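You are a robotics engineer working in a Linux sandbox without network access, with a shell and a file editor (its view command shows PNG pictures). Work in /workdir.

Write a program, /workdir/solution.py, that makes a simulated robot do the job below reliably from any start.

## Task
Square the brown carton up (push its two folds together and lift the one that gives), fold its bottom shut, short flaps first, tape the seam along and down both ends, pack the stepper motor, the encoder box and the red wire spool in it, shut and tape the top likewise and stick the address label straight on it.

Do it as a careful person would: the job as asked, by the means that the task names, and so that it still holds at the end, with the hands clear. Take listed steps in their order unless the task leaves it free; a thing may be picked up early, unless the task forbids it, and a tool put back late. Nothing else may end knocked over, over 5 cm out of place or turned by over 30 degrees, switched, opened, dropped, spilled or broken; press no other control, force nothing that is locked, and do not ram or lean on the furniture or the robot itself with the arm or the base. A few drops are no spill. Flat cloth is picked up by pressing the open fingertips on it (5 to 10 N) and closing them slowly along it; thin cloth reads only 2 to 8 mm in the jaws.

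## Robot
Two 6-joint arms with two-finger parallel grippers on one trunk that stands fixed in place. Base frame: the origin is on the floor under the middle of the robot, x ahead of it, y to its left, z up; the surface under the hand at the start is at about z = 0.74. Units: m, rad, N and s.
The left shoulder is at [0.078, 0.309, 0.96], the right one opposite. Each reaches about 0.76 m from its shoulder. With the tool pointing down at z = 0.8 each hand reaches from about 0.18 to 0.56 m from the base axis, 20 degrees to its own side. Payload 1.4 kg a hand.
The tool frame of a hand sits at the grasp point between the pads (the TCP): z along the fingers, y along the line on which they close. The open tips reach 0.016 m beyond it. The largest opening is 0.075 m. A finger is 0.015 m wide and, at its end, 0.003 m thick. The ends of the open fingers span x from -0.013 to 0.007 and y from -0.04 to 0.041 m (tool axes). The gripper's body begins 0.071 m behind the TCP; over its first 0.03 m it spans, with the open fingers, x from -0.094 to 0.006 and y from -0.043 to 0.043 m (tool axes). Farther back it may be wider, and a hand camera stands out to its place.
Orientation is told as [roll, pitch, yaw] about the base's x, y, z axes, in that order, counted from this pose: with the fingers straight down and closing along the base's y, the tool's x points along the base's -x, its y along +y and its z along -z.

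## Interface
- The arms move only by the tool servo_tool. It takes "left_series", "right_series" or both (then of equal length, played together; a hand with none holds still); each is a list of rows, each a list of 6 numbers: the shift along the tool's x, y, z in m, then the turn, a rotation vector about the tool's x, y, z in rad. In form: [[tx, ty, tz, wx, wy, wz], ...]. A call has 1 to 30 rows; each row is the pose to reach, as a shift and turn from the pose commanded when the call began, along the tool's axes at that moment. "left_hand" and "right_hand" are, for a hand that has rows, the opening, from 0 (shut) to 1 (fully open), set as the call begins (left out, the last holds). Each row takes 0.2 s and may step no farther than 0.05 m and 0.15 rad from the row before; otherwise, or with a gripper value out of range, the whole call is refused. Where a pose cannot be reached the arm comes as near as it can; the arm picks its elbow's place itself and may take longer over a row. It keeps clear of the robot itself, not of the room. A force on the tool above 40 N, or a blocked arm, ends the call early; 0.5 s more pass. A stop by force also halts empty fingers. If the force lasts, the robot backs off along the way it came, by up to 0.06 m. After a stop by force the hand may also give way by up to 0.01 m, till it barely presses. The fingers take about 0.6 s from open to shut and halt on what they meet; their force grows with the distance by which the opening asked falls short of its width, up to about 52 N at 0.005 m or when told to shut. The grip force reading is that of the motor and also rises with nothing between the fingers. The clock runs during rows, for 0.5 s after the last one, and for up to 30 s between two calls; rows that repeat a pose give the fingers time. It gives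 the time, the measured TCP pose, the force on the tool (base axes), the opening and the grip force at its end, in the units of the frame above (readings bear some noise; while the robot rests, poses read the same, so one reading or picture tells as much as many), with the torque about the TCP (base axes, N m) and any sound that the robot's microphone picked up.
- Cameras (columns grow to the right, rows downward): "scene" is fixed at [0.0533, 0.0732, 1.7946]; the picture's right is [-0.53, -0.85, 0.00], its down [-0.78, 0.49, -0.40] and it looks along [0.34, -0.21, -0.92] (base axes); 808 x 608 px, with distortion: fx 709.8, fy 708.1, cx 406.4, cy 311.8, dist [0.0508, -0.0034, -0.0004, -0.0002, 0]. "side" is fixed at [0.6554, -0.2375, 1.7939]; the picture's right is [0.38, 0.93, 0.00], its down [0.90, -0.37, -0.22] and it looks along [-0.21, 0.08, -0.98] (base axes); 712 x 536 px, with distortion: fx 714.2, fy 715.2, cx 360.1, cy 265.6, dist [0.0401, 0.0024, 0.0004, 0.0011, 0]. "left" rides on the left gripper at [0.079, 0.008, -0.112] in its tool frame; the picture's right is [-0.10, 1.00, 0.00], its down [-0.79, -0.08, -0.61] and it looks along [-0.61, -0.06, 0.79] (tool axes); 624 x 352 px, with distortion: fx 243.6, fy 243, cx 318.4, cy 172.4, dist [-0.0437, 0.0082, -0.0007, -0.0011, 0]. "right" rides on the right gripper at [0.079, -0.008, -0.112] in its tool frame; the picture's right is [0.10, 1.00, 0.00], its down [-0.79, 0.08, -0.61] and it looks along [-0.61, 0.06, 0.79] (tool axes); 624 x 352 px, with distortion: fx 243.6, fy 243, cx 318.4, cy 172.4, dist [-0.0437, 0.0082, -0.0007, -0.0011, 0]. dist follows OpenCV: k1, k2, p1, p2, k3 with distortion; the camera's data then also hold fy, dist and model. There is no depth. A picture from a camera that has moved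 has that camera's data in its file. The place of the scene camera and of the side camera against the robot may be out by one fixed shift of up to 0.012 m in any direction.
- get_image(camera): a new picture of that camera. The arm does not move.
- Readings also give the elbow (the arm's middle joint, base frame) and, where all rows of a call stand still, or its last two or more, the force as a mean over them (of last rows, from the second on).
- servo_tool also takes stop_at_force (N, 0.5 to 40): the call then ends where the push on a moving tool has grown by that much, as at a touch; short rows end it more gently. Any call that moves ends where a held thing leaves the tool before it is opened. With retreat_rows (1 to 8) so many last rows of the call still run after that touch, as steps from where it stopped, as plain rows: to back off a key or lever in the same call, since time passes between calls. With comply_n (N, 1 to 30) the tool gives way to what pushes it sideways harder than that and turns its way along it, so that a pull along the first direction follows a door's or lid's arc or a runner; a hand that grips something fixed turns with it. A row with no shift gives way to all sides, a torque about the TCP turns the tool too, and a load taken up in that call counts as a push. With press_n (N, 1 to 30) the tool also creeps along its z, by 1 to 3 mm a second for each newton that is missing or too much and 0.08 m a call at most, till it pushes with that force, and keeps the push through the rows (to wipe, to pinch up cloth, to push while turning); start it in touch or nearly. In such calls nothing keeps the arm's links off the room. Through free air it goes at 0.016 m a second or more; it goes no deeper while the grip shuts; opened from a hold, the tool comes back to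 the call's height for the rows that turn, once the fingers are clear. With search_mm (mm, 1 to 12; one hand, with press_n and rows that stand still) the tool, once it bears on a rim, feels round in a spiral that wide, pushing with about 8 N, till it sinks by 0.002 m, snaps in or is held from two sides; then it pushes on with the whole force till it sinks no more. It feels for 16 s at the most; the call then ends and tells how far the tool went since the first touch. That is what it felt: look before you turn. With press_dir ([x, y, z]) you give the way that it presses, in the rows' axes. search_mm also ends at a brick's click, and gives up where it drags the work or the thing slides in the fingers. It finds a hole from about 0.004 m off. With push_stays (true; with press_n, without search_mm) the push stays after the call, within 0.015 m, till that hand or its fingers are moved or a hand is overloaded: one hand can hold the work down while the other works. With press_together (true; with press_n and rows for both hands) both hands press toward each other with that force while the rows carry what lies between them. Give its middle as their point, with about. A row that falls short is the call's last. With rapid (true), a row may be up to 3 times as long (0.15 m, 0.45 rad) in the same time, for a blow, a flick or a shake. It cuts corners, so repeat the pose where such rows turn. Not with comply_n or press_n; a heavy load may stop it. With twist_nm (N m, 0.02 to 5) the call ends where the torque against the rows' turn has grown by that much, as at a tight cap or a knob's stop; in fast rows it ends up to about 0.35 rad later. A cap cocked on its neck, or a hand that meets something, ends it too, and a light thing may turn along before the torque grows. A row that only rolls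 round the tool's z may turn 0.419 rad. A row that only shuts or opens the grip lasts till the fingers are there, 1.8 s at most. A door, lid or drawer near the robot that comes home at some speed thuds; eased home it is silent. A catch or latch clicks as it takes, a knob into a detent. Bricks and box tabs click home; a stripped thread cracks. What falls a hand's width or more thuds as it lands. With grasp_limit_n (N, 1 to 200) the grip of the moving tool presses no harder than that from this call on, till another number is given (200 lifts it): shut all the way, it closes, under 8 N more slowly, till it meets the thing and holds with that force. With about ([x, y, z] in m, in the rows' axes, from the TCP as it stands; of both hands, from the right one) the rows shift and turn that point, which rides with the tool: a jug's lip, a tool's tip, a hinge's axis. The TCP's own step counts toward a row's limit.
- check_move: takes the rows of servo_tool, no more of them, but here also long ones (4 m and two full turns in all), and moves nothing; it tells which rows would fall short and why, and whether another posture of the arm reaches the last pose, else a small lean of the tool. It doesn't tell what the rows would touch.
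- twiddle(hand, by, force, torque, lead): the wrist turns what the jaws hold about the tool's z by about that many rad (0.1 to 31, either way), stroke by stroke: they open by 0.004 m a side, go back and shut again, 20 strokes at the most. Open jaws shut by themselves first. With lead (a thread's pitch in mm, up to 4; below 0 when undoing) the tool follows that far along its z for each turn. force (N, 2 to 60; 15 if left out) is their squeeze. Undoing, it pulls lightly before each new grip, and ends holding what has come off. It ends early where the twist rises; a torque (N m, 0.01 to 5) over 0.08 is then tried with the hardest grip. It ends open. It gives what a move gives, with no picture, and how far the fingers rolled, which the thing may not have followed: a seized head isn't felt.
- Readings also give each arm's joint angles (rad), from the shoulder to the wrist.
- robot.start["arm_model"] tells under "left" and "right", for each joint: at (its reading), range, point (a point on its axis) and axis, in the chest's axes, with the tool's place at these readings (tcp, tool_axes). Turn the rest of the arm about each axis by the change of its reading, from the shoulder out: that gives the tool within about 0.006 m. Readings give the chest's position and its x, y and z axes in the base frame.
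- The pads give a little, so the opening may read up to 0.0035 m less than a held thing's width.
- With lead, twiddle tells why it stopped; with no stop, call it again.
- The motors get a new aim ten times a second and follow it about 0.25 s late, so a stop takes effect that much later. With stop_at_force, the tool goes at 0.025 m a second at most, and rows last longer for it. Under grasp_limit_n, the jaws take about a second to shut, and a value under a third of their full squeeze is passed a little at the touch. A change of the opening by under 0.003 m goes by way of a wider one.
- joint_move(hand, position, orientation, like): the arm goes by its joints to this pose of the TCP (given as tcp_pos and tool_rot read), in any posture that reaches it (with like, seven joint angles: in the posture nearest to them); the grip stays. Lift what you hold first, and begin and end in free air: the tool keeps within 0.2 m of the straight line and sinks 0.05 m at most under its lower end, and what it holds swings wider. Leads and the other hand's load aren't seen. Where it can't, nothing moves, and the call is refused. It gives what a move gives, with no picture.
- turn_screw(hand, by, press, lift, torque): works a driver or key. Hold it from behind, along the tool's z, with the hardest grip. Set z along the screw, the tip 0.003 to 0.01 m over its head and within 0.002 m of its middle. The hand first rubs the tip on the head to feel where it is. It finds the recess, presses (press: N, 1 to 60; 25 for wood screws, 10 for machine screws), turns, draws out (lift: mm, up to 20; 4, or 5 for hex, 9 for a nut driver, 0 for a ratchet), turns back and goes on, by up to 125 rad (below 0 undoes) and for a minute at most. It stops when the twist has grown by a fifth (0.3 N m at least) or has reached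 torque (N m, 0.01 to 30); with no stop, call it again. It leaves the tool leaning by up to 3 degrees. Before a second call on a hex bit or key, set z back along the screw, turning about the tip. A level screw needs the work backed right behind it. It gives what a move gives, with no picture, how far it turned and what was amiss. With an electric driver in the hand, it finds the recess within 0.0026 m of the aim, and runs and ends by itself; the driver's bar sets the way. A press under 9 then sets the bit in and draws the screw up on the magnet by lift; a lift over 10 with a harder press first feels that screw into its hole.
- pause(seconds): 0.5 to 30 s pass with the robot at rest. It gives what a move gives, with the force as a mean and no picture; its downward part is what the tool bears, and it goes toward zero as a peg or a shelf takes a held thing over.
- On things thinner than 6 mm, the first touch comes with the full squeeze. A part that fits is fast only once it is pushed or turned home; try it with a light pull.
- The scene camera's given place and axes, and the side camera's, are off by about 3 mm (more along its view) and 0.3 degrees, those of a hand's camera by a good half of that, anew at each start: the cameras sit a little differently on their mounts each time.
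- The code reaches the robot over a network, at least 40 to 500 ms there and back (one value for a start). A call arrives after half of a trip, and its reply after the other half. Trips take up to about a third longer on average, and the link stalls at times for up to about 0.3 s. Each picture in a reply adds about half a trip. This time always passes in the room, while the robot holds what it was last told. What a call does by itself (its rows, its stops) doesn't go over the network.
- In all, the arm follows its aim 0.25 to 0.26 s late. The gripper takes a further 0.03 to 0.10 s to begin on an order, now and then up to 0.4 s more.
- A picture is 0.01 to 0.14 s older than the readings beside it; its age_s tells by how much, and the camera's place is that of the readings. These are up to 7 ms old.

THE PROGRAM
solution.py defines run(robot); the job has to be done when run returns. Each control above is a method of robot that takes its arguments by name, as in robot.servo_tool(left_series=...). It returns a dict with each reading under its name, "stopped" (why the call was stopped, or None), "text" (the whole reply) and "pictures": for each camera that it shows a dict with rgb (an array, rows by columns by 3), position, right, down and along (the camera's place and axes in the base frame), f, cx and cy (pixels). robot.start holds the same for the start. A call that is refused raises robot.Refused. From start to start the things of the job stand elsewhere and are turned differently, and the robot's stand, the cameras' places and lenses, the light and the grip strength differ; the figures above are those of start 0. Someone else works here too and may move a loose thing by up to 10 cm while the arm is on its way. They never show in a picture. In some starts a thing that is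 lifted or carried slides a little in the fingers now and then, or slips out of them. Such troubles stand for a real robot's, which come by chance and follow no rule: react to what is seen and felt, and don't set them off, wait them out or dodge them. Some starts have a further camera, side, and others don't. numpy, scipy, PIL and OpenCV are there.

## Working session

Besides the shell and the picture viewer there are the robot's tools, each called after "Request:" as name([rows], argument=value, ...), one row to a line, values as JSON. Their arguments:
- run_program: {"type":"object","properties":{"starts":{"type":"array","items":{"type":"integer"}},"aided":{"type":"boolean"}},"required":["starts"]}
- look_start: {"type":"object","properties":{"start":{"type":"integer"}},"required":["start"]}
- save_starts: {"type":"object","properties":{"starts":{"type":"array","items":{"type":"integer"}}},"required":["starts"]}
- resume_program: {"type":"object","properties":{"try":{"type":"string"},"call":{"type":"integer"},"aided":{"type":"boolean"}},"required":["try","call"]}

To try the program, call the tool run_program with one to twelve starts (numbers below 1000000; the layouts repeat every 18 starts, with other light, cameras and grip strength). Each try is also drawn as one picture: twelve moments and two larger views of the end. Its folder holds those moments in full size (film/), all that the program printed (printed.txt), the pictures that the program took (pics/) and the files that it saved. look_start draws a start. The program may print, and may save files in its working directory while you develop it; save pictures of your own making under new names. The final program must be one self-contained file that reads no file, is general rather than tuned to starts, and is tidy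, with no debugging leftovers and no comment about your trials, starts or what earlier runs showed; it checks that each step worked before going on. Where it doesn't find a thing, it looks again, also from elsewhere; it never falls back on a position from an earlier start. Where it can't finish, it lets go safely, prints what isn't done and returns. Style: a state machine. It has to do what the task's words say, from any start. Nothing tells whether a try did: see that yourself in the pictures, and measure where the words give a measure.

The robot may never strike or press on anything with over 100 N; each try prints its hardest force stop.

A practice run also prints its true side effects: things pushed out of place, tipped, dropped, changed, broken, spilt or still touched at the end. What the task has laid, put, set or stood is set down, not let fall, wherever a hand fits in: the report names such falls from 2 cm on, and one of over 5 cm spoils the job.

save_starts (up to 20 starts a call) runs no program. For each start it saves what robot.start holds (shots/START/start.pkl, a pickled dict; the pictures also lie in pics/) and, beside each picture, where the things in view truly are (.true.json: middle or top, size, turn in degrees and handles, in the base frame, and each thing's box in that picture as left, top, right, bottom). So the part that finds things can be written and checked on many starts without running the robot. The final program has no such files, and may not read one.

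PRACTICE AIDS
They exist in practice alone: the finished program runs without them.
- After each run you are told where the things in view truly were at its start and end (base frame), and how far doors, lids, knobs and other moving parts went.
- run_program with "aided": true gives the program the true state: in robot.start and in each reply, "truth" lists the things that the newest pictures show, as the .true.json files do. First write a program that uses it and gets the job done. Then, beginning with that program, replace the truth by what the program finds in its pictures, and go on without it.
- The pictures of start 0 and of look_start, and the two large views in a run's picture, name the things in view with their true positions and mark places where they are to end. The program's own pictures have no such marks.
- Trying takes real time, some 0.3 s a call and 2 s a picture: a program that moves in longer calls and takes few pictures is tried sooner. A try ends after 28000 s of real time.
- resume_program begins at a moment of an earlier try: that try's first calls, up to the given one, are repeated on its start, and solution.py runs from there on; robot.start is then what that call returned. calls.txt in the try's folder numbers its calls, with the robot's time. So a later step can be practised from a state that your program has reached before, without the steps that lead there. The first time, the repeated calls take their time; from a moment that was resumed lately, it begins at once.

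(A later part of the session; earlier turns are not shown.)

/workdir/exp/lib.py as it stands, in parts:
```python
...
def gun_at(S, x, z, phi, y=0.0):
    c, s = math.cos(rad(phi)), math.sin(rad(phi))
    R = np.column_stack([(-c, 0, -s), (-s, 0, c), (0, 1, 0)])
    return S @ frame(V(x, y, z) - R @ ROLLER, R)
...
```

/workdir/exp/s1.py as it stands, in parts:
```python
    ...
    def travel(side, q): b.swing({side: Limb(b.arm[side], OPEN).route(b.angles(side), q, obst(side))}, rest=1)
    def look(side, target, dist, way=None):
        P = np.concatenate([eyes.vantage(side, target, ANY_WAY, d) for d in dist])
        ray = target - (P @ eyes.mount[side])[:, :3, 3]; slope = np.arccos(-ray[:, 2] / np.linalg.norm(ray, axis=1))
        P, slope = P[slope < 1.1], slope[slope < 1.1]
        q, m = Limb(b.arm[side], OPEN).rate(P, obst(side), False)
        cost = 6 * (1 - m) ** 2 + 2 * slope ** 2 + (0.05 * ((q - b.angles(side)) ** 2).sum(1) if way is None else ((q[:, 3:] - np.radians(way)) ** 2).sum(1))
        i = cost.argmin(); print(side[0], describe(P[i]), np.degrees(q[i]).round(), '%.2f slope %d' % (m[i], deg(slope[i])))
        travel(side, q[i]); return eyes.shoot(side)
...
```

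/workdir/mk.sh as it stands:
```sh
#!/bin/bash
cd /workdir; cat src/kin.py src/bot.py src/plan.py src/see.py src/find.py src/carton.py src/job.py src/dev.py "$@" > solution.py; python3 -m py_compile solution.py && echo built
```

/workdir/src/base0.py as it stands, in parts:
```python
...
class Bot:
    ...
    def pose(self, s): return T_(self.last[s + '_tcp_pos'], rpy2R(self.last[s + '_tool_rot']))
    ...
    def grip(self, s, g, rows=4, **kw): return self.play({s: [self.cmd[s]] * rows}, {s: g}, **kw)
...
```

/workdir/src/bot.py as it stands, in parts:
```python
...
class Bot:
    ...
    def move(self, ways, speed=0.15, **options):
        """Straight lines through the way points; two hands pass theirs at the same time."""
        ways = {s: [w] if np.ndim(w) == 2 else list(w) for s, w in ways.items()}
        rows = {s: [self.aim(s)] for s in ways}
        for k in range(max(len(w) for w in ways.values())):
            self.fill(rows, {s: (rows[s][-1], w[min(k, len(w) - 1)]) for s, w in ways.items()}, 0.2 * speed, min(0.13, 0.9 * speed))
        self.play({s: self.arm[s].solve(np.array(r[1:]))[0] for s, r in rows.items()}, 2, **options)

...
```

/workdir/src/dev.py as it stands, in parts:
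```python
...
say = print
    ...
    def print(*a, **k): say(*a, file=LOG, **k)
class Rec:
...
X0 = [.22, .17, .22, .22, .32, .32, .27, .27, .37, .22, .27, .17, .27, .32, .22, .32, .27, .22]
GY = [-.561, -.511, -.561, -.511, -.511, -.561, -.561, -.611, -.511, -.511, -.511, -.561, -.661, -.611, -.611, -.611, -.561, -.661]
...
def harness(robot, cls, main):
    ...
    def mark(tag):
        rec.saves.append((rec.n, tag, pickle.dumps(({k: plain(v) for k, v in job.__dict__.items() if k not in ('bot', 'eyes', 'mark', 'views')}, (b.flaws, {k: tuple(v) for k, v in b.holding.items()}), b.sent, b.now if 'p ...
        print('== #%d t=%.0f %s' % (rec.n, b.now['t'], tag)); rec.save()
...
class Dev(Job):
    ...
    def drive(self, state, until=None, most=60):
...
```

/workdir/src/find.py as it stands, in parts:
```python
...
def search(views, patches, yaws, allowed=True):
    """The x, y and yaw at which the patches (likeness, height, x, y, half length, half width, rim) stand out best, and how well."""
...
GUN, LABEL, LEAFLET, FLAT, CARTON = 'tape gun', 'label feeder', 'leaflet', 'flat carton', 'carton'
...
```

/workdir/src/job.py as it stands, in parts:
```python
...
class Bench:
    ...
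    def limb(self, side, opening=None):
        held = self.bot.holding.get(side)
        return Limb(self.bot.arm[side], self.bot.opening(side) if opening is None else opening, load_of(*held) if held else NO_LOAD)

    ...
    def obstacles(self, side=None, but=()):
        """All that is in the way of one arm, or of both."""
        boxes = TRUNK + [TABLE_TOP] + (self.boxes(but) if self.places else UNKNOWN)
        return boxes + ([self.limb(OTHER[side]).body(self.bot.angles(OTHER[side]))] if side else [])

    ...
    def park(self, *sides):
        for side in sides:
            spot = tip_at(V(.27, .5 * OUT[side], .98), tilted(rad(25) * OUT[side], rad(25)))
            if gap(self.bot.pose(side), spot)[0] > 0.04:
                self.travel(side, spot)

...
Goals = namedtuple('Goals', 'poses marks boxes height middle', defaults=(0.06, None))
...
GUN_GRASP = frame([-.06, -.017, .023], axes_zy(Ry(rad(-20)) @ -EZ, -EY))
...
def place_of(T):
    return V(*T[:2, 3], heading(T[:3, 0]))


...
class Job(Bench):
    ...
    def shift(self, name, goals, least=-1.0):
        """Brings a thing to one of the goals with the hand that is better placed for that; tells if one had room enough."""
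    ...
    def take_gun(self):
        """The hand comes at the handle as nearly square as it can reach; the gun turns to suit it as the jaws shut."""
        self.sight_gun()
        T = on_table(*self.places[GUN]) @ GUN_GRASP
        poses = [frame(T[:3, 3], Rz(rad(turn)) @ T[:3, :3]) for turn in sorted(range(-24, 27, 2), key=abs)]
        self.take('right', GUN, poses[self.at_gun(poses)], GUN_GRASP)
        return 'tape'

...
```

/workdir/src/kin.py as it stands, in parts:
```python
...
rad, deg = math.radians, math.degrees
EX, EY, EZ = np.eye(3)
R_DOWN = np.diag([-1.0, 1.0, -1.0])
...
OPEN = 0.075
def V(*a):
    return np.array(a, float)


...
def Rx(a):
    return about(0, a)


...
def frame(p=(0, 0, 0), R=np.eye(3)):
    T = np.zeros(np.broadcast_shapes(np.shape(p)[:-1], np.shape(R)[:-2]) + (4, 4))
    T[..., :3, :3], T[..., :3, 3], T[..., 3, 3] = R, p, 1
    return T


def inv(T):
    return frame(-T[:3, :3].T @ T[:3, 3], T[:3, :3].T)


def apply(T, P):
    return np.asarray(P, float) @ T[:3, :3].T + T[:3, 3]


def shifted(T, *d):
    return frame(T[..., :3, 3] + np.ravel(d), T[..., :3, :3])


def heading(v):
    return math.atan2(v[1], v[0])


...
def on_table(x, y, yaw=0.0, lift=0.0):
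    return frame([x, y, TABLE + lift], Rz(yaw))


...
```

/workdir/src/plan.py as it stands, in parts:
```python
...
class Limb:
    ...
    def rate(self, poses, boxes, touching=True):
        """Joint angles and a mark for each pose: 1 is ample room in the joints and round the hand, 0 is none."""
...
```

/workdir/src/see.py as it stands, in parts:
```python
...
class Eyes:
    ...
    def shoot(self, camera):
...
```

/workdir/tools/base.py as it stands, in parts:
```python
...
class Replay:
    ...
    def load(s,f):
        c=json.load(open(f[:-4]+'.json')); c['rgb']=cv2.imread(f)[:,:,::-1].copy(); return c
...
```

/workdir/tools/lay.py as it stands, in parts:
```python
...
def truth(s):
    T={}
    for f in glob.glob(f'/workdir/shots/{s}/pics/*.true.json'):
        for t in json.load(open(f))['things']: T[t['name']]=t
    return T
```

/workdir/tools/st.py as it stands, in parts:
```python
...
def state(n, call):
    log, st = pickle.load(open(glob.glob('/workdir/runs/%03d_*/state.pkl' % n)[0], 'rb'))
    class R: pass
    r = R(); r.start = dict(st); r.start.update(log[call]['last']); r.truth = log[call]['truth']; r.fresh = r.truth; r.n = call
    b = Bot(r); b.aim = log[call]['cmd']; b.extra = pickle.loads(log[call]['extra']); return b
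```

```bash
cd /workdir; cat > tools/n4.py <<'E'
exec(open('/workdir/tools/base.py').read())
for d in ('050_start16','052_start126','054_start213','054_start216','052_start135','052_start139'):
    st=pickle.load(open('/workdir/runs/%s/state.pkl'%d,'rb')); L=st['log']; S=int(d.split('start')[1])%18
    txt=open('/workdir/runs/%s/log.txt'%d).read()
    m=re.search(r'#(\d+) STOPPED[^\n]*\n(#[^\n]*\n)*(tape|return_gun): a move ended early.*held',txt) or re.search(r'FAULT dropped\ntape[^\n]*\n#(\d+)',txt)
    if not m: print(d,'none'); continue
    n=int(m[1]); print(d,'home',X0[S]+.224,GY[S],'n',n)
    last=None
    for k in range(n-4,n+9):
        if k not in L: continue
        w=L[k]['now']; R=Rotation.from_euler('xyz',w['right_tool_rot']).as_matrix()@R_DOWN; G=frame(w['right_tcp_pos'],R)@inv(GUN_GRASP)
        t=L[k]['truth'].get('red tape gun') if 'red tape gun' in L[k]['fresh'] else None
        tt=t and (t['centre'],t.get('yaw'),t.get('tilt'))
        if k<=n or (tt and tt!=last): print('  ',k,'t%.1f'%w['t'],apply(G,[0,0,.029]),'tilt %d'%deg(math.acos(G[2,2])),'gap %.3f F %d'%(w['right_finger_gap'],w['right_grip_force']),tt)
        last=tt or last
E
python3 tools/n4.py
```

```text
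050_start16 home 0.494 -0.561 n 208
   204 t435.0 [ 0.483 -0.57   0.774] tilt 2 gap 0.075 F 0 ([0.494, -0.561, 0.769], 10.0, 0)
   205 t436.5 [ 0.482 -0.57   0.774] tilt 2 gap 0.038 F 0 ([0.495, -0.563, 0.769], 12.0, 0)
   206 t438.7 [ 0.484 -0.573  0.774] tilt 3 gap 0.022 F 51 ([0.491, -0.557, 0.769], 19.0, 1)
   207 t440.4 [ 0.481 -0.567  0.841] tilt 8 gap 0.000 F 40 ([0.48, -0.553, 0.769], 20.0, 0)
   208 t441.5 [ 0.481 -0.566  0.84 ] tilt 8 gap 0.000 F 39 ([0.48, -0.553, 0.769], 20.0, 0)
052_start126 home 0.444 -0.561 n 449
   445 t1031.6 [ 0.449 -0.58   0.777] tilt 5 gap 0.075 F 0 ([0.461, -0.57, 0.769], 15.0, 0)
   446 t1032.9 [ 0.449 -0.581  0.776] tilt 5 gap 0.038 F 0 ([0.461, -0.57, 0.769], 15.0, 0)
   447 t1035.1 [ 0.448 -0.58   0.775] tilt 5 gap 0.022 F 52 ([0.461, -0.571, 0.769], 15.0, 0)
   448 t1036.8 [ 0.446 -0.577  0.845] tilt 11 gap 0.000 F 40 ([0.443, -0.578, 0.769], 17.0, 0)
   449 t1038.0 [ 0.446 -0.577  0.845] tilt 11 gap 0.000 F 40 ([0.443, -0.578, 0.769], 17.0, 0)
054_start213 home 0.544 -0.611 n 248
   244 t533.5 [0.302 0.005 0.997] tilt 92 gap 0.022 F 56 ([0.306, 0.002, 0.991], -51.0, 91)
   245 t534.8 [ 0.318 -0.012  1.01 ] tilt 92 gap 0.022 F 56 ([0.321, -0.015, 1.002], -50.0, 91)
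   246 t540.3 [ 0.569 -0.324  1.119] tilt 90 gap 0.022 F 56 ([0.565, -0.325, 1.111], -50.0, 90)
   247 t542.2 [ 0.568 -0.324  1.12 ] tilt 90 gap 0.022 F 55 ([0.565, -0.325, 1.111], -50.0, 90)
   248 t548.5 [ 0.541 -0.523  0.928] tilt 32 gap 0.000 F 43 None
   251 t554.7 [ 0.53  -0.523  0.992] tilt 36 gap 0.000 F 42 ([0.758, -0.479, 0.786], 90.0, 90)
054_start216 home 0.444 -0.561 n 463
   459 t1051.9 [0.299 0.037 0.906] tilt 91 gap 0.022 F 51 ([0.314, 0.032, 0.895], -55.0, 90)
   460 t1053.7 [0.32  0.015 0.928] tilt 92 gap 0.022 F 51 ([0.332, 0.008, 0.913], -56.0, 90)
   461 t1059.3 [ 0.566 -0.343  1.057] tilt 92 gap 0.022 F 52 ([0.564, -0.339, 1.033], -59.0, 90)
   462 t1061.5 [ 0.566 -0.343  1.057] tilt 92 gap 0.022 F 52 ([0.564, -0.339, 1.033], -58.0, 90)
   463 t1065.8 [ 0.458 -0.422  1.006] tilt 73 gap 0.000 F 40 None
   466 t1072.5 [ 0.444 -0.427  1.065] tilt 76 gap 0.000 F 40 ([0.574, -0.498, 0.789], 150.0, 90)
052_start135 home 0.444 -0.511 n 423
   419 t949.1 [ 0.44  -0.525  0.817] tilt 7 gap 0.022 F 56 ([0.448, -0.512, 0.816], 20.0, 3)
   420 t949.1 [ 0.44  -0.525  0.817] tilt 7 gap 0.022 F 56 ([0.448, -0.512, 0.816], 20.0, 3)
   421 t954.8 [ 0.479 -0.382  0.995] tilt 66 gap 0.022 F 57 ([0.475, -0.377, 0.988], 116.0, 64)
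   422 t956.8 [ 0.484 -0.378  1.014] tilt 69 gap 0.074 F 0 ([0.534, -0.275, 0.791], -133.0, 90)
   423 t958.9 [ 0.485 -0.376  1.016] tilt 70 gap 0.000 F 43 ([0.534, -0.275, 0.791], -133.0, 90)
052_start139 home 0.544 -0.611 n 394
   390 t809.2 [ 0.549 -0.621  0.81 ] tilt 2 gap 0.022 F 56 ([0.552, -0.614, 0.804], 18.0, 3)
   391 t809.2 [ 0.549 -0.621  0.81 ] tilt 2 gap 0.022 F 56 ([0.552, -0.614, 0.804], 18.0, 3)
   392 t815.9 [ 0.519 -0.414  0.936] tilt 86 gap 0.022 F 56 ([0.518, -0.415, 0.928], 179.0, 87)
   393 t817.6 [ 0.534 -0.42   0.961] tilt 89 gap 0.075 F 0 ([0.568, -0.475, 0.789], 122.0, 90)
   394 t819.6 [ 0.534 -0.42   0.963] tilt 89 gap 0.000 F 42 ([0.568, -0.475, 0.789], 122.0, 90)
   402 t839.3 [ 0.419 -0.277  0.785] tilt 44 gap 0.000 F 43 ([0.566, -0.473, 0.812], 124.0, 90)
```

```bash
cd /workdir
sed -n 1,215p src/see.py
```

```text
# Logarithms of red over green and of green over blue: of cardboard, and of the room on the whole.
CARD_COLOUR, ROOM_COLOUR = (0.21, 0.29), (0.035, 0.065)


@lru_cache(None)
def edges(*half):
    return V(*[np.roll([t, a, b], k) for k in range(3) for t in np.linspace(-1, 1, 2 + int(half[k] / 0.02)) for a in (-1, 1) for b in (-1, 1)]) * half


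def solid(T, *half):
    """Points along the edges of a box."""
    return apply(T, edges(*half))


def solids(boxes):
    return [solid(inv(where), *half) for where, half in boxes]


def drum(T, radius, half):
    """Points on the rims of a cylinder that stands along z."""
    a = np.linspace(0, 2 * math.pi, 25)[1:]
    return apply(T, [(radius * math.cos(t), radius * math.sin(t), z) for t in a for z in (-half, half)])


def own_hand(opening):
    """Fingers and body of the hand in its tool frame."""
    blade = [(.008, .017, .004), (-.009, .017, .004), (-.046, -.027, .014), (-.096, -.047, .024), (-.096, -.06, .024), (.008, -.06, .024)]
    fingers = [np.array([(x, s * (opening / 2 + y), z) for x, z, thick in blade for y in (-.001, thick)]) for s in (-1, 1)]
    return fingers + [solid(frame([-.044, 0, -.069]), .052, .058, .014)]


def sample(image, uv):
    uv = np.asarray(uv, np.float32)
    return cv2.remap(image, uv[..., 0], uv[..., 1], cv2.INTER_LINEAR, borderMode=cv2.BORDER_REPLICATE)


class View:
    """A picture without its distortion, and what the robot itself hides in it."""

    def __init__(self, camera, picture, angles=None):
        self.camera, self.angles = camera, angles
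        self.K = np.array([[picture['f'], 0, picture['cx']], [0, picture.get('fy', picture['f']), picture['cy']], [0, 0, 1]])
        dist = np.array(picture.get('dist', np.zeros(5)), float)
        self.rgb = cv2.undistort(picture['rgb'], self.K, dist)
        self.hidden = (cv2.undistort(np.full(self.rgb.shape[:2], 255, np.uint8), self.K, dist) < 250).astype(np.float32)
        self.hidden[[0, -1]] = self.hidden[:, [0, -1]] = 1
        self.pose = self.told = frame(picture['position'], np.array([picture['right'], picture['down'], picture['along']]).T)
        log = np.log(cv2.GaussianBlur(self.rgb.astype(np.float32), (0, 0), 0.6) + 4)
        self.colour = np.dstack([log[..., 0] - log[..., 1], log[..., 1] - log[..., 2], log.mean(2)])
        self.balance(np.zeros(2))

    def balance(self, cast):
        """Redness, warmth and shade (against the table's), without the camera's colour cast."""
        self.red = self.colour[..., 0] - cast[0]
        self.warm = self.red + self.colour[..., 1] - cast[1]
        table = (abs(self.warm - 0.13) < 0.05) & (self.hidden == 0)
        self.shade = (np.percentile(self.colour[..., 2][table], 70) if table.sum() > 2000 else 5.1) - self.colour[..., 2]

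    def project(self, points):
        p = apply(inv(self.pose), points)
        return (p / np.maximum(p[..., 2:], 0.005)) @ self.K[:2].T, p[..., 2]

    def pull(self, points, normals):
        """By how many pixels along its normal each point's image moves for a metre of the point's own motion."""
        p = apply(inv(self.pose), points)
        g = normals * self.K.diagonal()[:2] / p[:, 2:]
        return np.c_[g, -(g * p[:, :2]).sum(1) / p[:, 2]] @ self.pose[:3, :3].T

    def hull(self, points):
        """The points of a convex part that make its outline, by number, and their pixels."""
        uv, depth = self.project(points)
        ahead = np.flatnonzero(depth > 0.015)
        if len(ahead) < 3:
            return ahead[:0], uv[:0]
        order = ahead[cv2.convexHull(uv[ahead].astype(np.float32), returnPoints=False)[:, 0]]
        return order, uv[order]

    def mask(self, parts):
        mask = np.zeros(self.hidden.shape, np.uint8)
        for uv in (self.hull(part)[1] for part in parts):
            if len(uv):
                cv2.fillConvexPoly(mask, np.round(16 * uv).astype(np.int32), 1, shift=4)
        return mask

    def hide(self, parts, margin=3):
        self.hidden = np.maximum(self.hidden, cv2.dilate(self.mask(parts), np.ones((2 * margin + 1,) * 2)))

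    def hide_balls(self, centres, radii):
        for (u, v), depth, radius in zip(*self.project(centres), radii):
            if depth > 2 * radius and abs(u) + abs(v) < 3000:
                cv2.circle(self.hidden, (int(u), int(v)), int(self.K[0, 0] * (radius + 0.018) / depth), 1, -1)

    def outline(self, parts, spacing=5):
        """Places on the outline of the parts: as blends (i, j, t) of their points, with pixels and outward normals."""
        mask, found, first = self.mask(parts).astype(np.float32), [], 0
        for part in parts:
            order, uv = self.hull(part)
            if len(uv) >= 3:
                side = np.roll(uv, -1, 0) - uv
                length = np.maximum(np.linalg.norm(side, axis=1), 1e-6)
                ends = np.cumsum(length)
                along = np.arange(spacing / 2, ends[-1], spacing)
                k = np.searchsorted(ends, along)
                t = 1 - (ends[k] - along) / length[k]
                i, j = order[k], np.roll(order, -1)[k]
                depth = self.project(part)[1]
                blend = t * depth[i] / (t * depth[i] + (1 - t) * depth[j])
                found.append(np.c_[first + i, first + j, blend, uv[k] + t[:, None] * side[k], side[k, ::-1] * [1, -1] / length[k, None]])
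            first += len(part)
        found = np.concatenate(found + [np.zeros((0, 7))])
        if len(found):
            beyond = (found[:, 3:5] + 2.5 * found[:, 5:])[None]
            found = found[(sample(mask, beyond)[0] < 0.3) & (sample(self.hidden, found[None, :, 3:5])[0] == 0)]
        return found

    def borders(self, places, likeness, reach):
        """How far outwards from each place the thing really ends, and how plainly (0 to 1)."""
        width = max(3, reach // 4)
        steps = np.arange(-reach - width, reach + width + 1)
        uv = places[:, None, 3:5] + steps[:, None] * places[:, None, 5:]
        like, hidden = sample(likeness, uv), sample(self.hidden, uv)
        slope = np.arange(-width, width + 1)
        kernel = (-np.sign(slope) * (width + 1 - abs(slope))).astype(np.float32)[None]
        step = cv2.filter2D(like, -1, kernel / kernel.clip(0).sum())[:, width:-width]
        step *= cv2.blur(hidden, (2 * width + 1, 1))[:, width:-width] < 0.01
        offsets = steps[width:-width]
        best = (step * (1 - 0.4 * (offsets / reach) ** 2)).argmax(1).clip(1, 2 * reach - 1)
        before, peak, after = (step[np.arange(len(step)), best + k] for k in (-1, 0, 1))
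        fine = np.clip(0.5 * (after - before) / np.maximum(2 * peak - before - after, 1e-3), -1, 1)
        return offsets[best] + fine, np.clip(2.5 * (peak - 0.2), 0, 1)


class Eyes:
    """The cameras, and what has been learnt of their errors: for each the flaws of its arm, then its own shift and turn."""
    CAMERAS = ('left', 'right', 'scene', 'side')
    ON_HAND = np.r_[np.radians([.8, 1.1, 1.1, 1.5, 1.8, 2, .6, .9, 1]), .005, .003, .005, rad(.6), [.002] * 3, [.0035] * 3]
    FIXED = np.r_[[1e-4] * FLAWS, [.008] * 3, [.005] * 3]
    SLACK = np.radians([.13, .22, .1, .2, .32, .25])
    EACH, ALL = FLAWS + 6, 4 * (FLAWS + 6)

    def __init__(self, bot):
        self.bot = bot
        self.fixed = [c for c in ('scene', 'side') if c in bot.robot.start['pictures']]
        self.errors = np.zeros(self.ALL)
        self.doubt = np.diag(np.r_[self.ON_HAND, self.ON_HAND, self.FIXED, self.FIXED] ** 2)
        self.cast = {camera: np.zeros(2) for camera in self.CAMERAS}
        self.mount = {side: inv(bot.reading(side)) @ View(side, bot.robot.start['pictures'][side]).told for side in SIDES}

    def slot(self, camera):
        return self.EACH * self.CAMERAS.index(camera) + np.arange(self.EACH)

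    def shoot(self, camera):
        bot = self.bot
        picture = bot.robot.get_image(camera=camera)['pictures'][camera]
        view = View(camera, picture, bot.read_angles(camera) if camera in SIDES else None)
        if camera in SIDES:
            view.hide([apply(bot.reading(camera), part) for part in own_hand(bot.opening(camera))])
        else:
            view.hide(solids(TRUNK[:1]))
        view.balance(self.cast[camera])
        view.pose = self.place(view, np.r_[self.errors[self.slot(camera)], np.zeros(6)])
        for side in SIDES:
            if side != camera:
                arm, q = bot.arm[side], bot.angles(side)
                shoulder, elbow = arm.joints(q)[:2]
                view.hide_balls(*Limb(arm, bot.opening(side)).body(q))
                view.hide_balls(np.linspace(shoulder - .08 * EZ, elbow, 9), [.045] * 9)
        return view

    def place(self, view, errors):
        """Where the camera truly was, given its errors and then the play of the joints in that posture; also for a stack of such."""
        pose, shift, turn, slack = view.told, *np.split(errors[..., FLAWS:], [3, 6], -1)
        if view.angles is not None:
            arm = self.bot.arm[view.camera]
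            pose = arm.pose(view.angles + errors[..., :FLAWS] @ arm.slips(view.angles).T + slack) @ inv(arm.pose(view.angles)) @ pose
        return pose @ frame(shift, Rotation.from_rotvec(turn).as_matrix())

    def fit(self, views, models, reaches=(24, 16, 10, 6, 4)):
        """The numbers of each model, near its guess, with which its outline lies on that in the views; and the cameras' errors."""
        ends = np.cumsum([0] + [len(model.guess) for model in models])
        n, m = ends[-1], ends[-1] + self.ALL
        prior = np.concatenate([model.guess for model in models] + [self.errors, np.zeros(6 * len(views))])
        weight = np.diag(np.concatenate([model.spread for model in models] + [np.ones(self.ALL), np.tile(self.SLACK, len(views))]) ** -2.0)
        weight[n:m, n:m] = np.linalg.inv(self.doubt)
        columns = [np.r_[n + self.slot(v.camera), m + 6 * k + np.arange(6)] for k, v in enumerate(views)]
        likes = [[model.likeness(view).astype(np.float32) for view in views] for model in models]
        x = prior.copy()
        for reach in reaches:
            rows, nudges = [(np.zeros((0, len(x))), *np.zeros((3, 0)))], []
            for view, own in zip(views, columns):
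                view.pose, *nudged = self.place(view, x[own] + 1e-5 * np.eye(len(own) + 1, len(own), -1))
                nudges.append((view.pose @ np.linalg.inv(nudged) - np.eye(4))[:, :3] / 1e-5)
            for k, model in enumerate(models):
                numbers = x[ends[k]:ends[k + 1]]
                parts = model.shape(numbers)
                points = np.concatenate(parts)
                motion = np.stack([np.concatenate(model.shape(numbers + d)) - points for d in 1e-4 * np.eye(len(numbers))], -1) / 1e-4
                for view, own, like, nudged in zip(views, columns, likes[k], nudges):
                    places = view.outline(parts)
                    if len(places):
                        i, j, t = places[:, 0].astype(int), places[:, 1].astype(int), places[:, 2:3]
                        p = (1 - t) * points[i] + t * points[j]
                        pull = view.pull(p, places[:, 5:])
                        J = np.zeros((len(p), len(x)))
                        J[:, ends[k]:ends[k + 1]] = np.einsum('pi,pin->pn', pull, (1 - t[..., None]) * motion[i] + t[..., None] * motion[j])
                        J[:, own] = (pull[:, :, None] * np.c_[p, np.ones(len(p))][:, None]).reshape(-1, 12) @ nudged.reshape(-1, 12).T
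                        rows.append((J, *view.borders(places, like, reach), np.full(len(p), k)))
            J, offset, plain, whose = (np.concatenate(column) for column in zip(*rows))
            change = np.zeros(len(x))
            for scale in np.geomspace(reach, max(0.7, reach / 6), 6):
                w = plain / (1 + ((J @ change - offset) / scale) ** 2) ** 2 / (2 + 0.2 * scale) ** 2
                information = (J.T * w) @ J + weight
                change = np.linalg.solve(information, (J.T * w) @ offset - weight @ (x - prior))
```

```bash
cd /workdir; cat > exp/g1.py <<'E'
def run(robot): harness(robot, Dev, main)
def main(j):
    b=j.bot; j.drive('survey','make_room'); j.park('left'); rng=np.random.default_rng(START)
    home=j.gun_home
    for k in range(3):
        b.tag='take'; j.take_gun(); grasp=b.holding['right'].grasp
        lean=(55,95,80,70,100,60)[(START+k)%6]; roll=(0,0,12,-12,-8,8)[(START+k)%6]
        P=np.array([on_table(*(home[:2]+[dx,.03]),rad(h))@frame(R=Rx(rad(roll)))@gun_at(np.eye(4),V(0,0,.04),lean)@grasp for h in range(100,200,10) for dx in (0,-.05,-.1)])
        m=j.limb('right').rate(P,j.obstacles('right'))[1]; i=np.argmax(np.minimum(m,.3)+.003*np.arange(len(m))); print('drop',lean,roll,100+10*(i//3),m[i])
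        j.travel('right',P[i],speed=.16); b.holding.clear(); b.grip({'right':OPEN},8,grasp_limit_n=200)
        b.move({'right':shifted(b.pose('right'),-.06*b.pose('right')[:3,2]+.08*EZ)},.1,grips={'right':OPEN})
        j.places[GUN]=place_of(P[i]@inv(grasp)); j.park('right'); b.tag='gun%d'%k; j.mark(b.tag)
        target=on_table(*j.places[GUN],.04)[:3,3]
        for turn in (-60,0,60):
            j.look('right',target,(.36,.4),35,heading(target-b.arm['right'].base)+rad(turn))
        for c in j.eyes.fixed: j.shoot(c)
        t=b.robot.truth['red tape gun']; say(k,lean,roll,t['centre'],t['yaw'],t['tilt'])
        if t['tilt']>10 or t['centre'][2]<.7: break
        j.places[GUN]=V(*t['centre'][:2],rad(t['yaw'])); b.tag='shift'
        j.shift(GUN, Goals(on_table(*home)[None], V(1), j.obstacles(None, [GUN])))
E
./mk.sh exp/g1.py
```

```text
built
```

Request:
run_program(starts=[0,1,2,3,4,5], aided=true)

```text
start 0: the program ran to its end; ended at 83 s after 43 calls; force stops 0; side effects: none; picture: runs/058_start0/film.png
truly, at the start (base frame, m): brown carton middle [0.403, -0.182, 0.742], turned -102.0 degrees; stepper motor middle [0.262, 0.188, 0.77], turned -16.0 degrees; brown carton inside top [0.364, -0.174, 0.823], turned -102.0 degrees; encoder box middle [0.319, 0.038, 0.762], turned -28.0 degrees; red wire spool middle [0.429, 0.018, 0.759], turned 152.0 degrees; address label middle [0.541, 0.103, 0.815], turned -97.0 degrees; brown carton left bottom flap middle [0.328, -0.135, 0.748], turned to 0.0 degrees (shut 90.0, open 0.0); brown carton front bottom flap middle [0.318, -0.164, 0.742], turned to 0.0 degrees (shut 90.0, open 0.0); brown carton left wall middle [0.409, -0.152, 0.748], turned to 2.0 degrees (shut 90.0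, open 0.0); brown carton back bottom flap middle [0.286, -0.321, 0.751], turned to 0.0 degrees (shut 90.0, open 0.0); brown carton back wall middle [0.371, -0.338, 0.751], turned to 178.0 degrees (shut 90.0, open 0.0); brown carton left top flap middle [0.49, -0.169, 0.748], turned to 0.0 degrees (shut 90.0, open 0.0); brown carton front top flap middle [0.488, -0.199, 0.742], turned to 0.0 degrees (shut 90.0, open 0.0); brown carton back top flap middle [0.455, -0.356, 0.751], turned to 0.0 degrees (shut 90.0, open 0.0); label feeder middle [0.576, 0.099, 0.777], turned -97.0 degrees; carton leaflet middle [0.723, -0.229, 0.873], turned -79.0 degrees
truly, at the end (base frame, m): brown carton middle [0.403, -0.182, 0.742], turned -102.0 degrees; stepper motor middle [0.262, 0.188, 0.77], turned -16.0 degrees; brown carton inside top [0.364, -0.174, 0.823], turned -102.0 degrees; encoder box middle [0.319, 0.038, 0.762], turned -28.0 degrees; red wire spool middle [0.429, 0.018, 0.759], turned 152.0 degrees; address label middle [0.541, 0.103, 0.815], turned -97.0 degrees; red tape gun middle [0.43, -0.628, 0.789], turned 124.0 degrees; brown carton right bottom flap middle [0.284, -0.351, 0.745], turned to -0.0 degrees (shut 90.0, open 0.0); brown carton right wall middle [0.365, -0.368, 0.745], turned to 2.0 degrees (shut 90.0, open 0.0); brown carton back bottom flap middle [0.286, -0.321, 0.751], turned to 0.0 degrees (shut 90.0, open 0.0); brown carton back wall middle [0.371, -0.338, 0.751], turned to 178.0 degrees (shut 90.0, open 0.0); brown carton right top flap middle [0.446, -0.384, 0.745], turned to -0.0 degrees (shut 90.0, open 0.0); brown carton back top flap middle [0.455, -0.356, 0.751], turned to 0.0 degrees (shut 90.0, open 0.0); brown carton front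 bottom flap middle [0.318, -0.164, 0.742], turned to 0.0 degrees (shut 90.0, open 0.0); brown carton front top flap middle [0.488, -0.199, 0.742], turned to 0.0 degrees (shut 90.0, open 0.0); brown carton left bottom flap middle [0.328, -0.135, 0.748], turned to 0.0 degrees (shut 90.0, open 0.0)
truly, parts that move: brown carton left bottom flap turns from 90 (shut) to 0 (open) degrees: 0 at the start, 0 to 0 on the way, 0 at the end; brown carton front bottom flap turns from 90 (shut) to 0 (open) degrees: 0 at the start, 0 to 0 on the way, 0 at the end; brown carton left wall turns from 90 (shut) to 0 (open) degrees: 2 at the start, 2 to 2 on the way, 2 at the end; brown carton back bottom flap turns from 90 (shut) to 0 (open) degrees: 0 at the start, 0 to 0 on the way, 0 at the end; brown carton back wall turns from 90 (shut) to 0 (open) degrees: 178 at the start, 178 to 178 on the way, 178 at the end; brown carton left top flap turns from 90 (shut) to 0 (open) degrees: 0 at the start, 0 to 0 on the way, 0 at the end; brown carton front top flap turns from 90 (shut) to 0 (open) degrees: 0 at the start, 0 to 0 on the way, 0 at the end; brown carton back top flap turns from 90 (shut) to 0 (open) degrees: 0 at the start, 0 to 0 on the way, 0 at the end
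0 55 0 [0.43, -0.628, 0.789] 124.0 90

start 1: the program ran to its end; ended at 95 s after 42 calls; force stops 0; side effects: none; picture: runs/058_start1/film.png
truly, at the start (base frame, m): brown carton middle [0.359, -0.122, 0.742], turned -81.0 degrees; stepper motor middle [0.3, 0.215, 0.77], turned -160.0 degrees; brown carton inside top [0.32, -0.128, 0.823], turned -81.0 degrees; encoder box middle [0.247, 0.125, 0.762], turned 59.0 degrees; red wire spool middle [0.359, 0.117, 0.759], turned -27.0 degrees; address label middle [0.51, 0.14, 0.815], turned -104.0 degrees; brown carton left bottom flap middle [0.273, -0.105, 0.748], turned to 0.0 degrees (shut 90.0, open 0.0); brown carton front bottom flap middle [0.273, -0.136, 0.742], turned to 0.0 degrees (shut 90.0, open 0.0); brown carton left wall middle [0.354, -0.093, 0.748], turned to 2.0 degrees (shut 90.0, open 0.0); label feeder middle [0.545, 0.131, 0.777], turned -104.0 degrees; brown carton back bottom flap middle [0.298, -0.294, 0.751], turned to 0.0 degrees (shut 90.0, open 0.0); brown carton back wall middle [0.383, -0.28, 0.751], turned to 178.0 degrees (shut 90.0, open 0.0); brown carton left top flap middle [0.436, -0.08, 0.748], turned to 0.0 degrees (shut 90.0, open 0.0); brown carton right bottom flap middle [0.306, -0.323, 0.745], turned to -0.0 degrees (shut 90.0, open 0.0); brown carton front top flap middle [0.444, -0.109, 0.742], turned to 0.0 degrees (shut 90.0, open 0.0); brown carton right wall middle [0.388, -0.31, 0.745], turned to 2.0 degrees (shut 90.0, open 0.0)
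truly, at the end (base frame, m): stepper motor middle [0.3, 0.215, 0.77], turned -160.0 degrees; brown carton inside top [0.337, -0.074, 0.823], turned -97.0 degrees; encoder box middle [0.247, 0.125, 0.762], turned 59.0 degrees; red wire spool middle [0.359, 0.117, 0.759], turned -27.0 degrees; address label middle [0.51, 0.14, 0.815], turned -104.0 degrees; red tape gun middle [0.347, -0.443, 0.827], turned 139.0 degrees; clamp knob middle [0.38, -0.905, 0.75], turned -90.0 degrees; brown carton right bottom flap middle [0.272, -0.257, 0.745], turned to 0.1 degrees (shut 90.0, open 0.0); brown carton back wall middle [0.357, -0.237, 0.751], turned to 178.0 degrees (shut 90.0, open 0.0); brown carton back top flap middle [0.443, -0.248, 0.751], turned to 0.0 degrees (shut 90.0, open 0.0); brown carton back bottom flap middle [0.271, -0.227, 0.751], turned to 0.0 degrees (shut 90.0, open 0.0)
truly, parts that move: brown carton left bottom flap turns from 90 (shut) to 0 (open) degrees: 0 at the start, 0 to 0 on the way, 0 at the end; brown carton front bottom flap turns from 90 (shut) to 0 (open) degrees: 0 at the start, 0 to 0 on the way, 0 at the end; brown carton left wall turns from 90 (shut) to 0 (open) degrees: 2 at the start, 2 to 2 on the way, 2 at the end; brown carton back bottom flap turns from 90 (shut) to 0 (open) degrees: 0 at the start, 0 to 0 on the way, 0 at the end; brown carton back wall turns from 90 (shut) to 0 (open) degrees: 178 at the start, 178 to 178 on the way, 178 at the end; brown carton left top flap turns from 90 (shut) to 0 (open) degrees: 0 at the start, 0 to 0 on the way, 0 at the end; brown carton right bottom flap turns from 90 (shut) to 0 (open) degrees: -0 at the start, -0 to 0.1 on the way, 0.1 at the end; brown carton front top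 flap turns from 90 (shut) to 0 (open) degrees: 0 at the start, 0 to 0 on the way, 0 at the end
0 95 0 [0.347, -0.443, 0.827] 139.0 90

start 2: the program ran to its end; ended at 92 s after 43 calls; force stops 0; side effects: none; picture: runs/058_start2/film.png
truly, at the start (base frame, m): stepper motor middle [0.481, 0.156, 0.77], turned -58.0 degrees; brown carton inside top [0.296, -0.208, 0.823], turned -84.0 degrees; encoder box middle [0.371, 0.098, 0.762], turned -42.0 degrees; red wire spool middle [0.31, -0.034, 0.759], turned -121.0 degrees; address label middle [0.55, 0.029, 0.815], turned -95.0 degrees; brown carton left wall middle [0.332, -0.174, 0.748], turned to 2.0 degrees (shut 90.0, open 0.0); brown carton left bottom flap middle [0.25, -0.183, 0.748], turned to 0.0 degrees (shut 90.0, open 0.0); brown carton front bottom flap middle [0.249, -0.213, 0.742], turned to 0.0 degrees (shut 90.0, open 0.0); brown carton left top flap middle [0.414, -0.165, 0.748], turned to 0.0 degrees (shut 90.0, open 0.0); brown carton front top flap middle [0.421, -0.194, 0.742], turned to 0.0 degrees (shut 90.0, open 0.0); brown carton back wall middle [0.353, -0.363, 0.751], turned to 178.0 degrees (shut 90.0, open 0.0); brown carton back bottom flap middle [0.267, -0.372, 0.751], turned to 0.0 degrees (shut 90.0, open 0.0); brown carton back top flap middle [0.439, -0.353, 0.751], turned to 0.0 degrees (shut 90.0, open 0.0); brown carton right wall middle [0.356, -0.393, 0.745], turned to 2.0 degrees (shut 90.0, open 0.0); brown carton right bottom flap middle [0.274, -0.402, 0.745], turned to -0.0 degrees (shut 90.0, open 0.0); brown carton right top flap middle [0.438, -0.383, 0.745], turned to -0.0 degrees (shut 90.0, open 0.0)
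truly, at the end (base frame, m): stepper motor middle [0.481, 0.156, 0.77], turned -58.0 degrees; brown carton inside top [0.302, -0.189, 0.827], turned -88.0 degrees; encoder box middle [0.371, 0.098, 0.762], turned -42.0 degrees; red wire spool middle [0.31, -0.034, 0.759], turned -121.0 degrees; address label middle [0.55, 0.029, 0.815], turned -95.0 degrees; red tape gun middle [0.362, -0.441, 0.795], turned -106.0 degrees; brown carton right bottom flap middle [0.268, -0.378, 0.742], turned to 0.1 degrees (shut 90.0, open 0.0); brown carton back bottom flap middle [0.262, -0.348, 0.749], turned to 0.1 degrees (shut 90.0, open 0.0); brown carton back wall middle [0.349, -0.344, 0.749], turned to 178.0 degrees (shut 90.0, open 0.0); brown carton back top flap middle [0.435, -0.341, 0.749], turned to 0.4 degrees (shut 90.0, open 0.0); brown carton front bottom flap middle [0.256, -0.188, 0.746], turned to 0.0 degrees (shut 90.0, open 0.0); brown carton left bottom flap middle [0.258, -0.158, 0.753], turned to 0.2 degrees (shut 90.0, open 0.0); brown carton front top flap middle [0.428, -0.181, 0.746], turned to 0.1 degrees (shut 90.0, open 0.0); brown carton left wall middle [0.341, -0.155, 0.753], turned to 2.0 degrees (shut 90.0, open 0.0)
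truly, parts that move: brown carton left wall turns from 90 (shut) to 0 (open) degrees: 2 at the start, 2 to 2 on the way, 2 at the end; brown carton left bottom flap turns from 90 (shut) to 0 (open) degrees: 0 at the start, 0 to 0.2 on the way, 0.2 at the end; brown carton front bottom flap turns from 90 (shut) to 0 (open) degrees: 0 at the start, 0 to 0 on the way, 0 at the end; brown carton left top flap turns from 90 (shut) to 0 (open) degrees: 0 at the start, 0 to 0.2 on the way, 0.2 at the end; brown carton front top flap turns from 90 (shut) to 0 (open) degrees: 0 at the start, 0 to 0.1 on the way, 0.1 at the end; brown carton back wall turns from 90 (shut) to 0 (open) degrees: 178 at the start, 178 to 178 on the way, 178 at the end; brown carton back bottom flap turns from 90 (shut) to 0 (open) degrees: 0 at the start, 0 to 0.1 on the way, 0.1 at the end; brown carton back top flap turns from 90 (shut) to 0 (open) degrees: 0 at the start, 0 to 0.4 on the way, 0.4 at the end
0 80 12 [0.362, -0.441, 0.795] -106.0 97

start 3: the program ran to its end; ended at 84 s after 43 calls; force stops 0; side effects: none; picture: runs/058_start3/film.png
truly, at the start (base frame, m): brown carton middle [0.387, -0.095, 0.742], turned -64.0 degrees; stepper motor middle [0.44, 0.177, 0.77], turned -176.0 degrees; brown carton inside top [0.351, -0.113, 0.823], turned -64.0 degrees; encoder box middle [0.278, 0.196, 0.762], turned -15.0 degrees; red wire spool middle [0.344, 0.103, 0.759], turned -45.0 degrees; address label middle [0.588, 0.142, 0.815], turned -115.0 degrees; brown carton left bottom flap middle [0.299, -0.105, 0.748], turned to 0.0 degrees (shut 90.0, open 0.0); brown carton front bottom flap middle [0.309, -0.133, 0.742], turned to 0.0 degrees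 (shut 90.0, open 0.0); brown carton left wall middle [0.373, -0.068, 0.748], turned to 2.0 degrees (shut 90.0, open 0.0); brown carton left top flap middle [0.447, -0.032, 0.748], turned to 0.0 degrees (shut 90.0, open 0.0); brown carton back bottom flap middle [0.38, -0.277, 0.751], turned to 0.0 degrees (shut 90.0, open 0.0); brown carton front top flap middle [0.464, -0.057, 0.742], turned to 0.0 degrees (shut 90.0, open 0.0); brown carton back wall middle [0.458, -0.238, 0.751], turned to 178.0 degrees (shut 90.0, open 0.0); brown carton right bottom flap middle [0.397, -0.302, 0.745], turned to -0.0 degrees (shut 90.0, open 0.0); brown carton right wall middle [0.471, -0.266, 0.745], turned to 2.0 degrees (shut 90.0, open 0.0); brown carton back top flap middle [0.535, -0.2, 0.751], turned to 0.0 degrees (shut 90.0, open 0.0)
truly, at the end (base frame, m): stepper motor middle [0.44, 0.177, 0.77], turned -176.0 degrees; brown carton inside top [0.353, -0.103, 0.823], turned -66.0 degrees; encoder box middle [0.278, 0.196, 0.762], turned -15.0 degrees; red wire spool middle [0.344, 0.103, 0.759], turned -45.0 degrees; address label middle [0.588, 0.142, 0.815], turned -115.0 degrees; red tape gun middle [0.39, -0.483, 0.789], turned 61.0 degrees; brown carton right bottom flap middle [0.389, -0.294, 0.745], turned to 0.0 degrees (shut 90.0, open 0.0); brown carton back bottom flap middle [0.374, -0.268, 0.751], turned to 0.3 degrees (shut 90.0, open 0.0); brown carton back wall middle [0.453, -0.233, 0.751], turned to 178.0 degrees (shut 90.0, open 0.0); clamp knob middle [0.43, -0.905, 0.75], turned -90.0 degrees
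truly, parts that move: brown carton left bottom flap turns from 90 (shut) to 0 (open) degrees: 0 at the start, 0 to 0 on the way, 0 at the end; brown carton front bottom flap turns from 90 (shut) to 0 (open) degrees: 0 at the start, 0 to 0 on the way, 0 at the end; brown carton left wall turns from 90 (shut) to 0 (open) degrees: 2 at the start, 2 to 2 on the way, 2 at the end; brown carton left top flap turns from 90 (shut) to 0 (open) degrees: 0 at the start, 0 to 0 on the way, 0 at the end; brown carton back bottom flap turns from 90 (shut) to 0 (open) degrees: 0 at the start, 0 to 0.3 on the way, 0.3 at the end; brown carton front top flap turns from 90 (shut) to 0 (open) degrees: 0 at the start, 0 to 0 on the way, 0 at the end; brown carton back wall turns from 90 (shut) to 0 (open) degrees: 178 at the start, 178 to 178 on the way, 178 at the end; brown carton right bottom flap turns from 90 (shut) to 0 (open) degrees: -0 at the start, -0 to -0 on the way, 0 at the end
0 70 -12 [0.39, -0.483, 0.789] 61.0 90

start 4: the program ran to its end; ended at 83 s after 42 calls; force stops 0; side effects: none; picture: runs/058_start4/film.png
truly, at the start (base frame, m): brown carton middle [0.503, -0.122, 0.742], turned -71.0 degrees; stepper motor middle [0.682, -0.048, 0.77], turned -71.0 degrees; brown carton inside top [0.466, -0.136, 0.823], turned -71.0 degrees; encoder box middle [0.506, 0.149, 0.762], turned 149.0 degrees; red wire spool middle [0.405, 0.048, 0.759], turned 105.0 degrees; address label middle [0.664, 0.167, 0.815], turned -70.0 degrees; brown carton left bottom flap middle [0.416, -0.121, 0.748], turned to 0.0 degrees (shut 90.0, open 0.0); brown carton front bottom flap middle [0.422, -0.151, 0.742], turned to 0.0 degrees (shut 90.0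, open 0.0); brown carton left wall middle [0.493, -0.094, 0.748], turned to 2.0 degrees (shut 90.0, open 0.0); brown carton back bottom flap middle [0.475, -0.302, 0.751], turned to 0.0 degrees (shut 90.0, open 0.0); brown carton right bottom flap middle [0.489, -0.329, 0.745], turned to -0.0 degrees (shut 90.0, open 0.0); brown carton left top flap middle [0.571, -0.067, 0.748], turned to 0.0 degrees (shut 90.0, open 0.0); brown carton back wall middle [0.557, -0.273, 0.751], turned to 178.0 degrees (shut 90.0, open 0.0); brown carton front top flap middle [0.585, -0.094, 0.742], turned to 0.0 degrees (shut 90.0, open 0.0); brown carton right wall middle [0.567, -0.302, 0.745], turned to 2.0 degrees (shut 90.0, open 0.0); brown carton back top flap middle [0.638, -0.245, 0.751], turned to 0.0 degrees (shut 90.0, open 0.0)
truly, at the end (base frame, m): brown carton middle [0.503, -0.122, 0.742], turned -71.0 degrees; stepper motor middle [0.682, -0.048, 0.77], turned -71.0 degrees; brown carton inside top [0.466, -0.136, 0.823], turned -71.0 degrees; encoder box middle [0.506, 0.149, 0.762], turned 149.0 degrees; red wire spool middle [0.405, 0.048, 0.759], turned 105.0 degrees; address label middle [0.664, 0.167, 0.815], turned -70.0 degrees; red tape gun middle [0.419, -0.457, 0.827], turned 128.0 degrees; brown carton right bottom flap middle [0.489, -0.329, 0.745], turned to -0.0 degrees (shut 90.0, open 0.0); brown carton back bottom flap middle [0.475, -0.302, 0.751], turned to 0.0 degrees (shut 90.0, open 0.0); clamp knob middle [0.53, -0.905, 0.75], turned -90.0 degrees; brown carton back wall middle [0.557, -0.273, 0.751], turned to 178.0 degrees (shut 90.0, open 0.0)
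truly, parts that move: brown carton left bottom flap turns from 90 (shut) to 0 (open) degrees: 0 at the start, 0 to 0 on the way, 0 at the end; brown carton front bottom flap turns from 90 (shut) to 0 (open) degrees: 0 at the start, 0 to 0 on the way, 0 at the end; brown carton left wall turns from 90 (shut) to 0 (open) degrees: 2 at the start, 2 to 2 on the way, 2 at the end; brown carton back bottom flap turns from 90 (shut) to 0 (open) degrees: 0 at the start, 0 to 0 on the way, 0 at the end; brown carton right bottom flap turns from 90 (shut) to 0 (open) degrees: -0 at the start, -0 to -0 on the way, -0 at the end; brown carton left top flap turns from 90 (shut) to 0 (open) degrees: 0 at the start, 0 to 0 on the way, 0 at the end; brown carton back wall turns from 90 (shut) to 0 (open) degrees: 178 at the start, 178 to 178 on the way, 178 at the end; brown carton front top flap turns from 90 (shut) to 0 (open) degrees: 0 at the start, 0 to 0 on the way, 0 at the end
0 100 -8 [0.419, -0.457, 0.827] 128.0 90

start 5: the program ran to its end; ended at 143 s after 64 calls; force stops 0; side effects: none; picture: runs/058_start5/film.png
truly, at the start (base frame, m): brown carton middle [0.48, -0.173, 0.742], turned -96.0 degrees; stepper motor middle [0.556, 0.174, 0.77], turned -166.0 degrees; brown carton inside top [0.441, -0.169, 0.823], turned -96.0 degrees; encoder box middle [0.445, 0.126, 0.762], turned -138.0 degrees; red wire spool middle [0.588, 0.006, 0.759], turned -85.0 degrees; address label middle [0.7, 0.055, 0.815], turned -89.0 degrees; brown carton front bottom flap middle [0.394, -0.164, 0.742], turned to 0.0 degrees (shut 90.0, open 0.0); brown carton back bottom flap middle [0.377, -0.323, 0.751], turned to 0.0 degrees (shut 90.0,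 open 0.0); brown carton left bottom flap middle [0.401, -0.134, 0.748], turned to 0.0 degrees (shut 90.0, open 0.0); brown carton right bottom flap middle [0.377, -0.353, 0.745], turned to -0.0 degrees (shut 90.0, open 0.0); brown carton back wall middle [0.463, -0.332, 0.751], turned to 178.0 degrees (shut 90.0, open 0.0); brown carton left wall middle [0.483, -0.143, 0.748], turned to 2.0 degrees (shut 90.0, open 0.0); brown carton left top flap middle [0.565, -0.152, 0.748], turned to 0.0 degrees (shut 90.0, open 0.0); brown carton front top flap middle [0.566, -0.183, 0.742], turned to 0.0 degrees (shut 90.0, open 0.0); brown carton back top flap middle [0.548, -0.342, 0.751], turned to 0.0 degrees (shut 90.0, open 0.0)
truly, at the end (base frame, m): brown carton middle [0.494, -0.167, 0.742], turned -97.0 degrees; stepper motor middle [0.556, 0.174, 0.77], turned -166.0 degrees; brown carton inside top [0.455, -0.162, 0.824], turned -97.0 degrees; encoder box middle [0.445, 0.126, 0.762], turned -138.0 degrees; red wire spool middle [0.588, 0.006, 0.759], turned -85.0 degrees; address label middle [0.7, 0.055, 0.815], turned -89.0 degrees; red tape gun middle [0.444, -0.495, 0.786], turned -23.0 degrees; brown carton right bottom flap middle [0.389, -0.345, 0.745], turned to -0.2 degrees (shut 90.0, open 0.0); brown carton back wall middle [0.474, -0.326, 0.751], turned to 178.0 degrees (shut 90.0, open 0.0); brown carton back bottom flap middle [0.388, -0.315, 0.751], turned to 0.6 degrees (shut 90.0, open 0.0); brown carton right top flap middle [0.552, -0.366, 0.744], turned to 0.1 degrees (shut 90.0, open 0.0); brown carton back top flap middle [0.56, -0.336, 0.751], turned to 0.3 degrees (shut 90.0, open 0.0); brown carton front bottom flap middle [0.408,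 -0.156, 0.742], turned to -0.2 degrees (shut 90.0, open 0.0)
truly, parts that move: brown carton front bottom flap turns from 90 (shut) to 0 (open) degrees: 0 at the start, -0.2 to 0.1 on the way, -0.2 at the end; brown carton back bottom flap turns from 90 (shut) to 0 (open) degrees: 0 at the start, 0 to 0.6 on the way, 0.6 at the end; brown carton left bottom flap turns from 90 (shut) to 0 (open) degrees: 0 at the start, 0 to 0.6 on the way, 0.6 at the end; brown carton right bottom flap turns from 90 (shut) to 0 (open) degrees: -0 at the start, -0.2 to 0.1 on the way, -0.2 at the end; brown carton back wall turns from 90 (shut) to 0 (open) degrees: 178 at the start, 178 to 178 on the way, 178 at the end; brown carton left wall turns from 90 (shut) to 0 (open) degrees: 2 at the start, 2 to 2 on the way, 2 at the end; brown carton left top flap turns from 90 (shut) to 0 (open) degrees: 0 at the start, 0 to 0.2 on the way, 0.2 at the end; brown carton front top flap turns from 90 (shut) to 0 (open) degrees: 0 at the start, 0 to 0.2 on the way, 0.2 at the end
0 60 8 [0.47, -0.383, 0.778] -102.0 2
1 55 0 [0.444, -0.495, 0.786] -23.0 90
```

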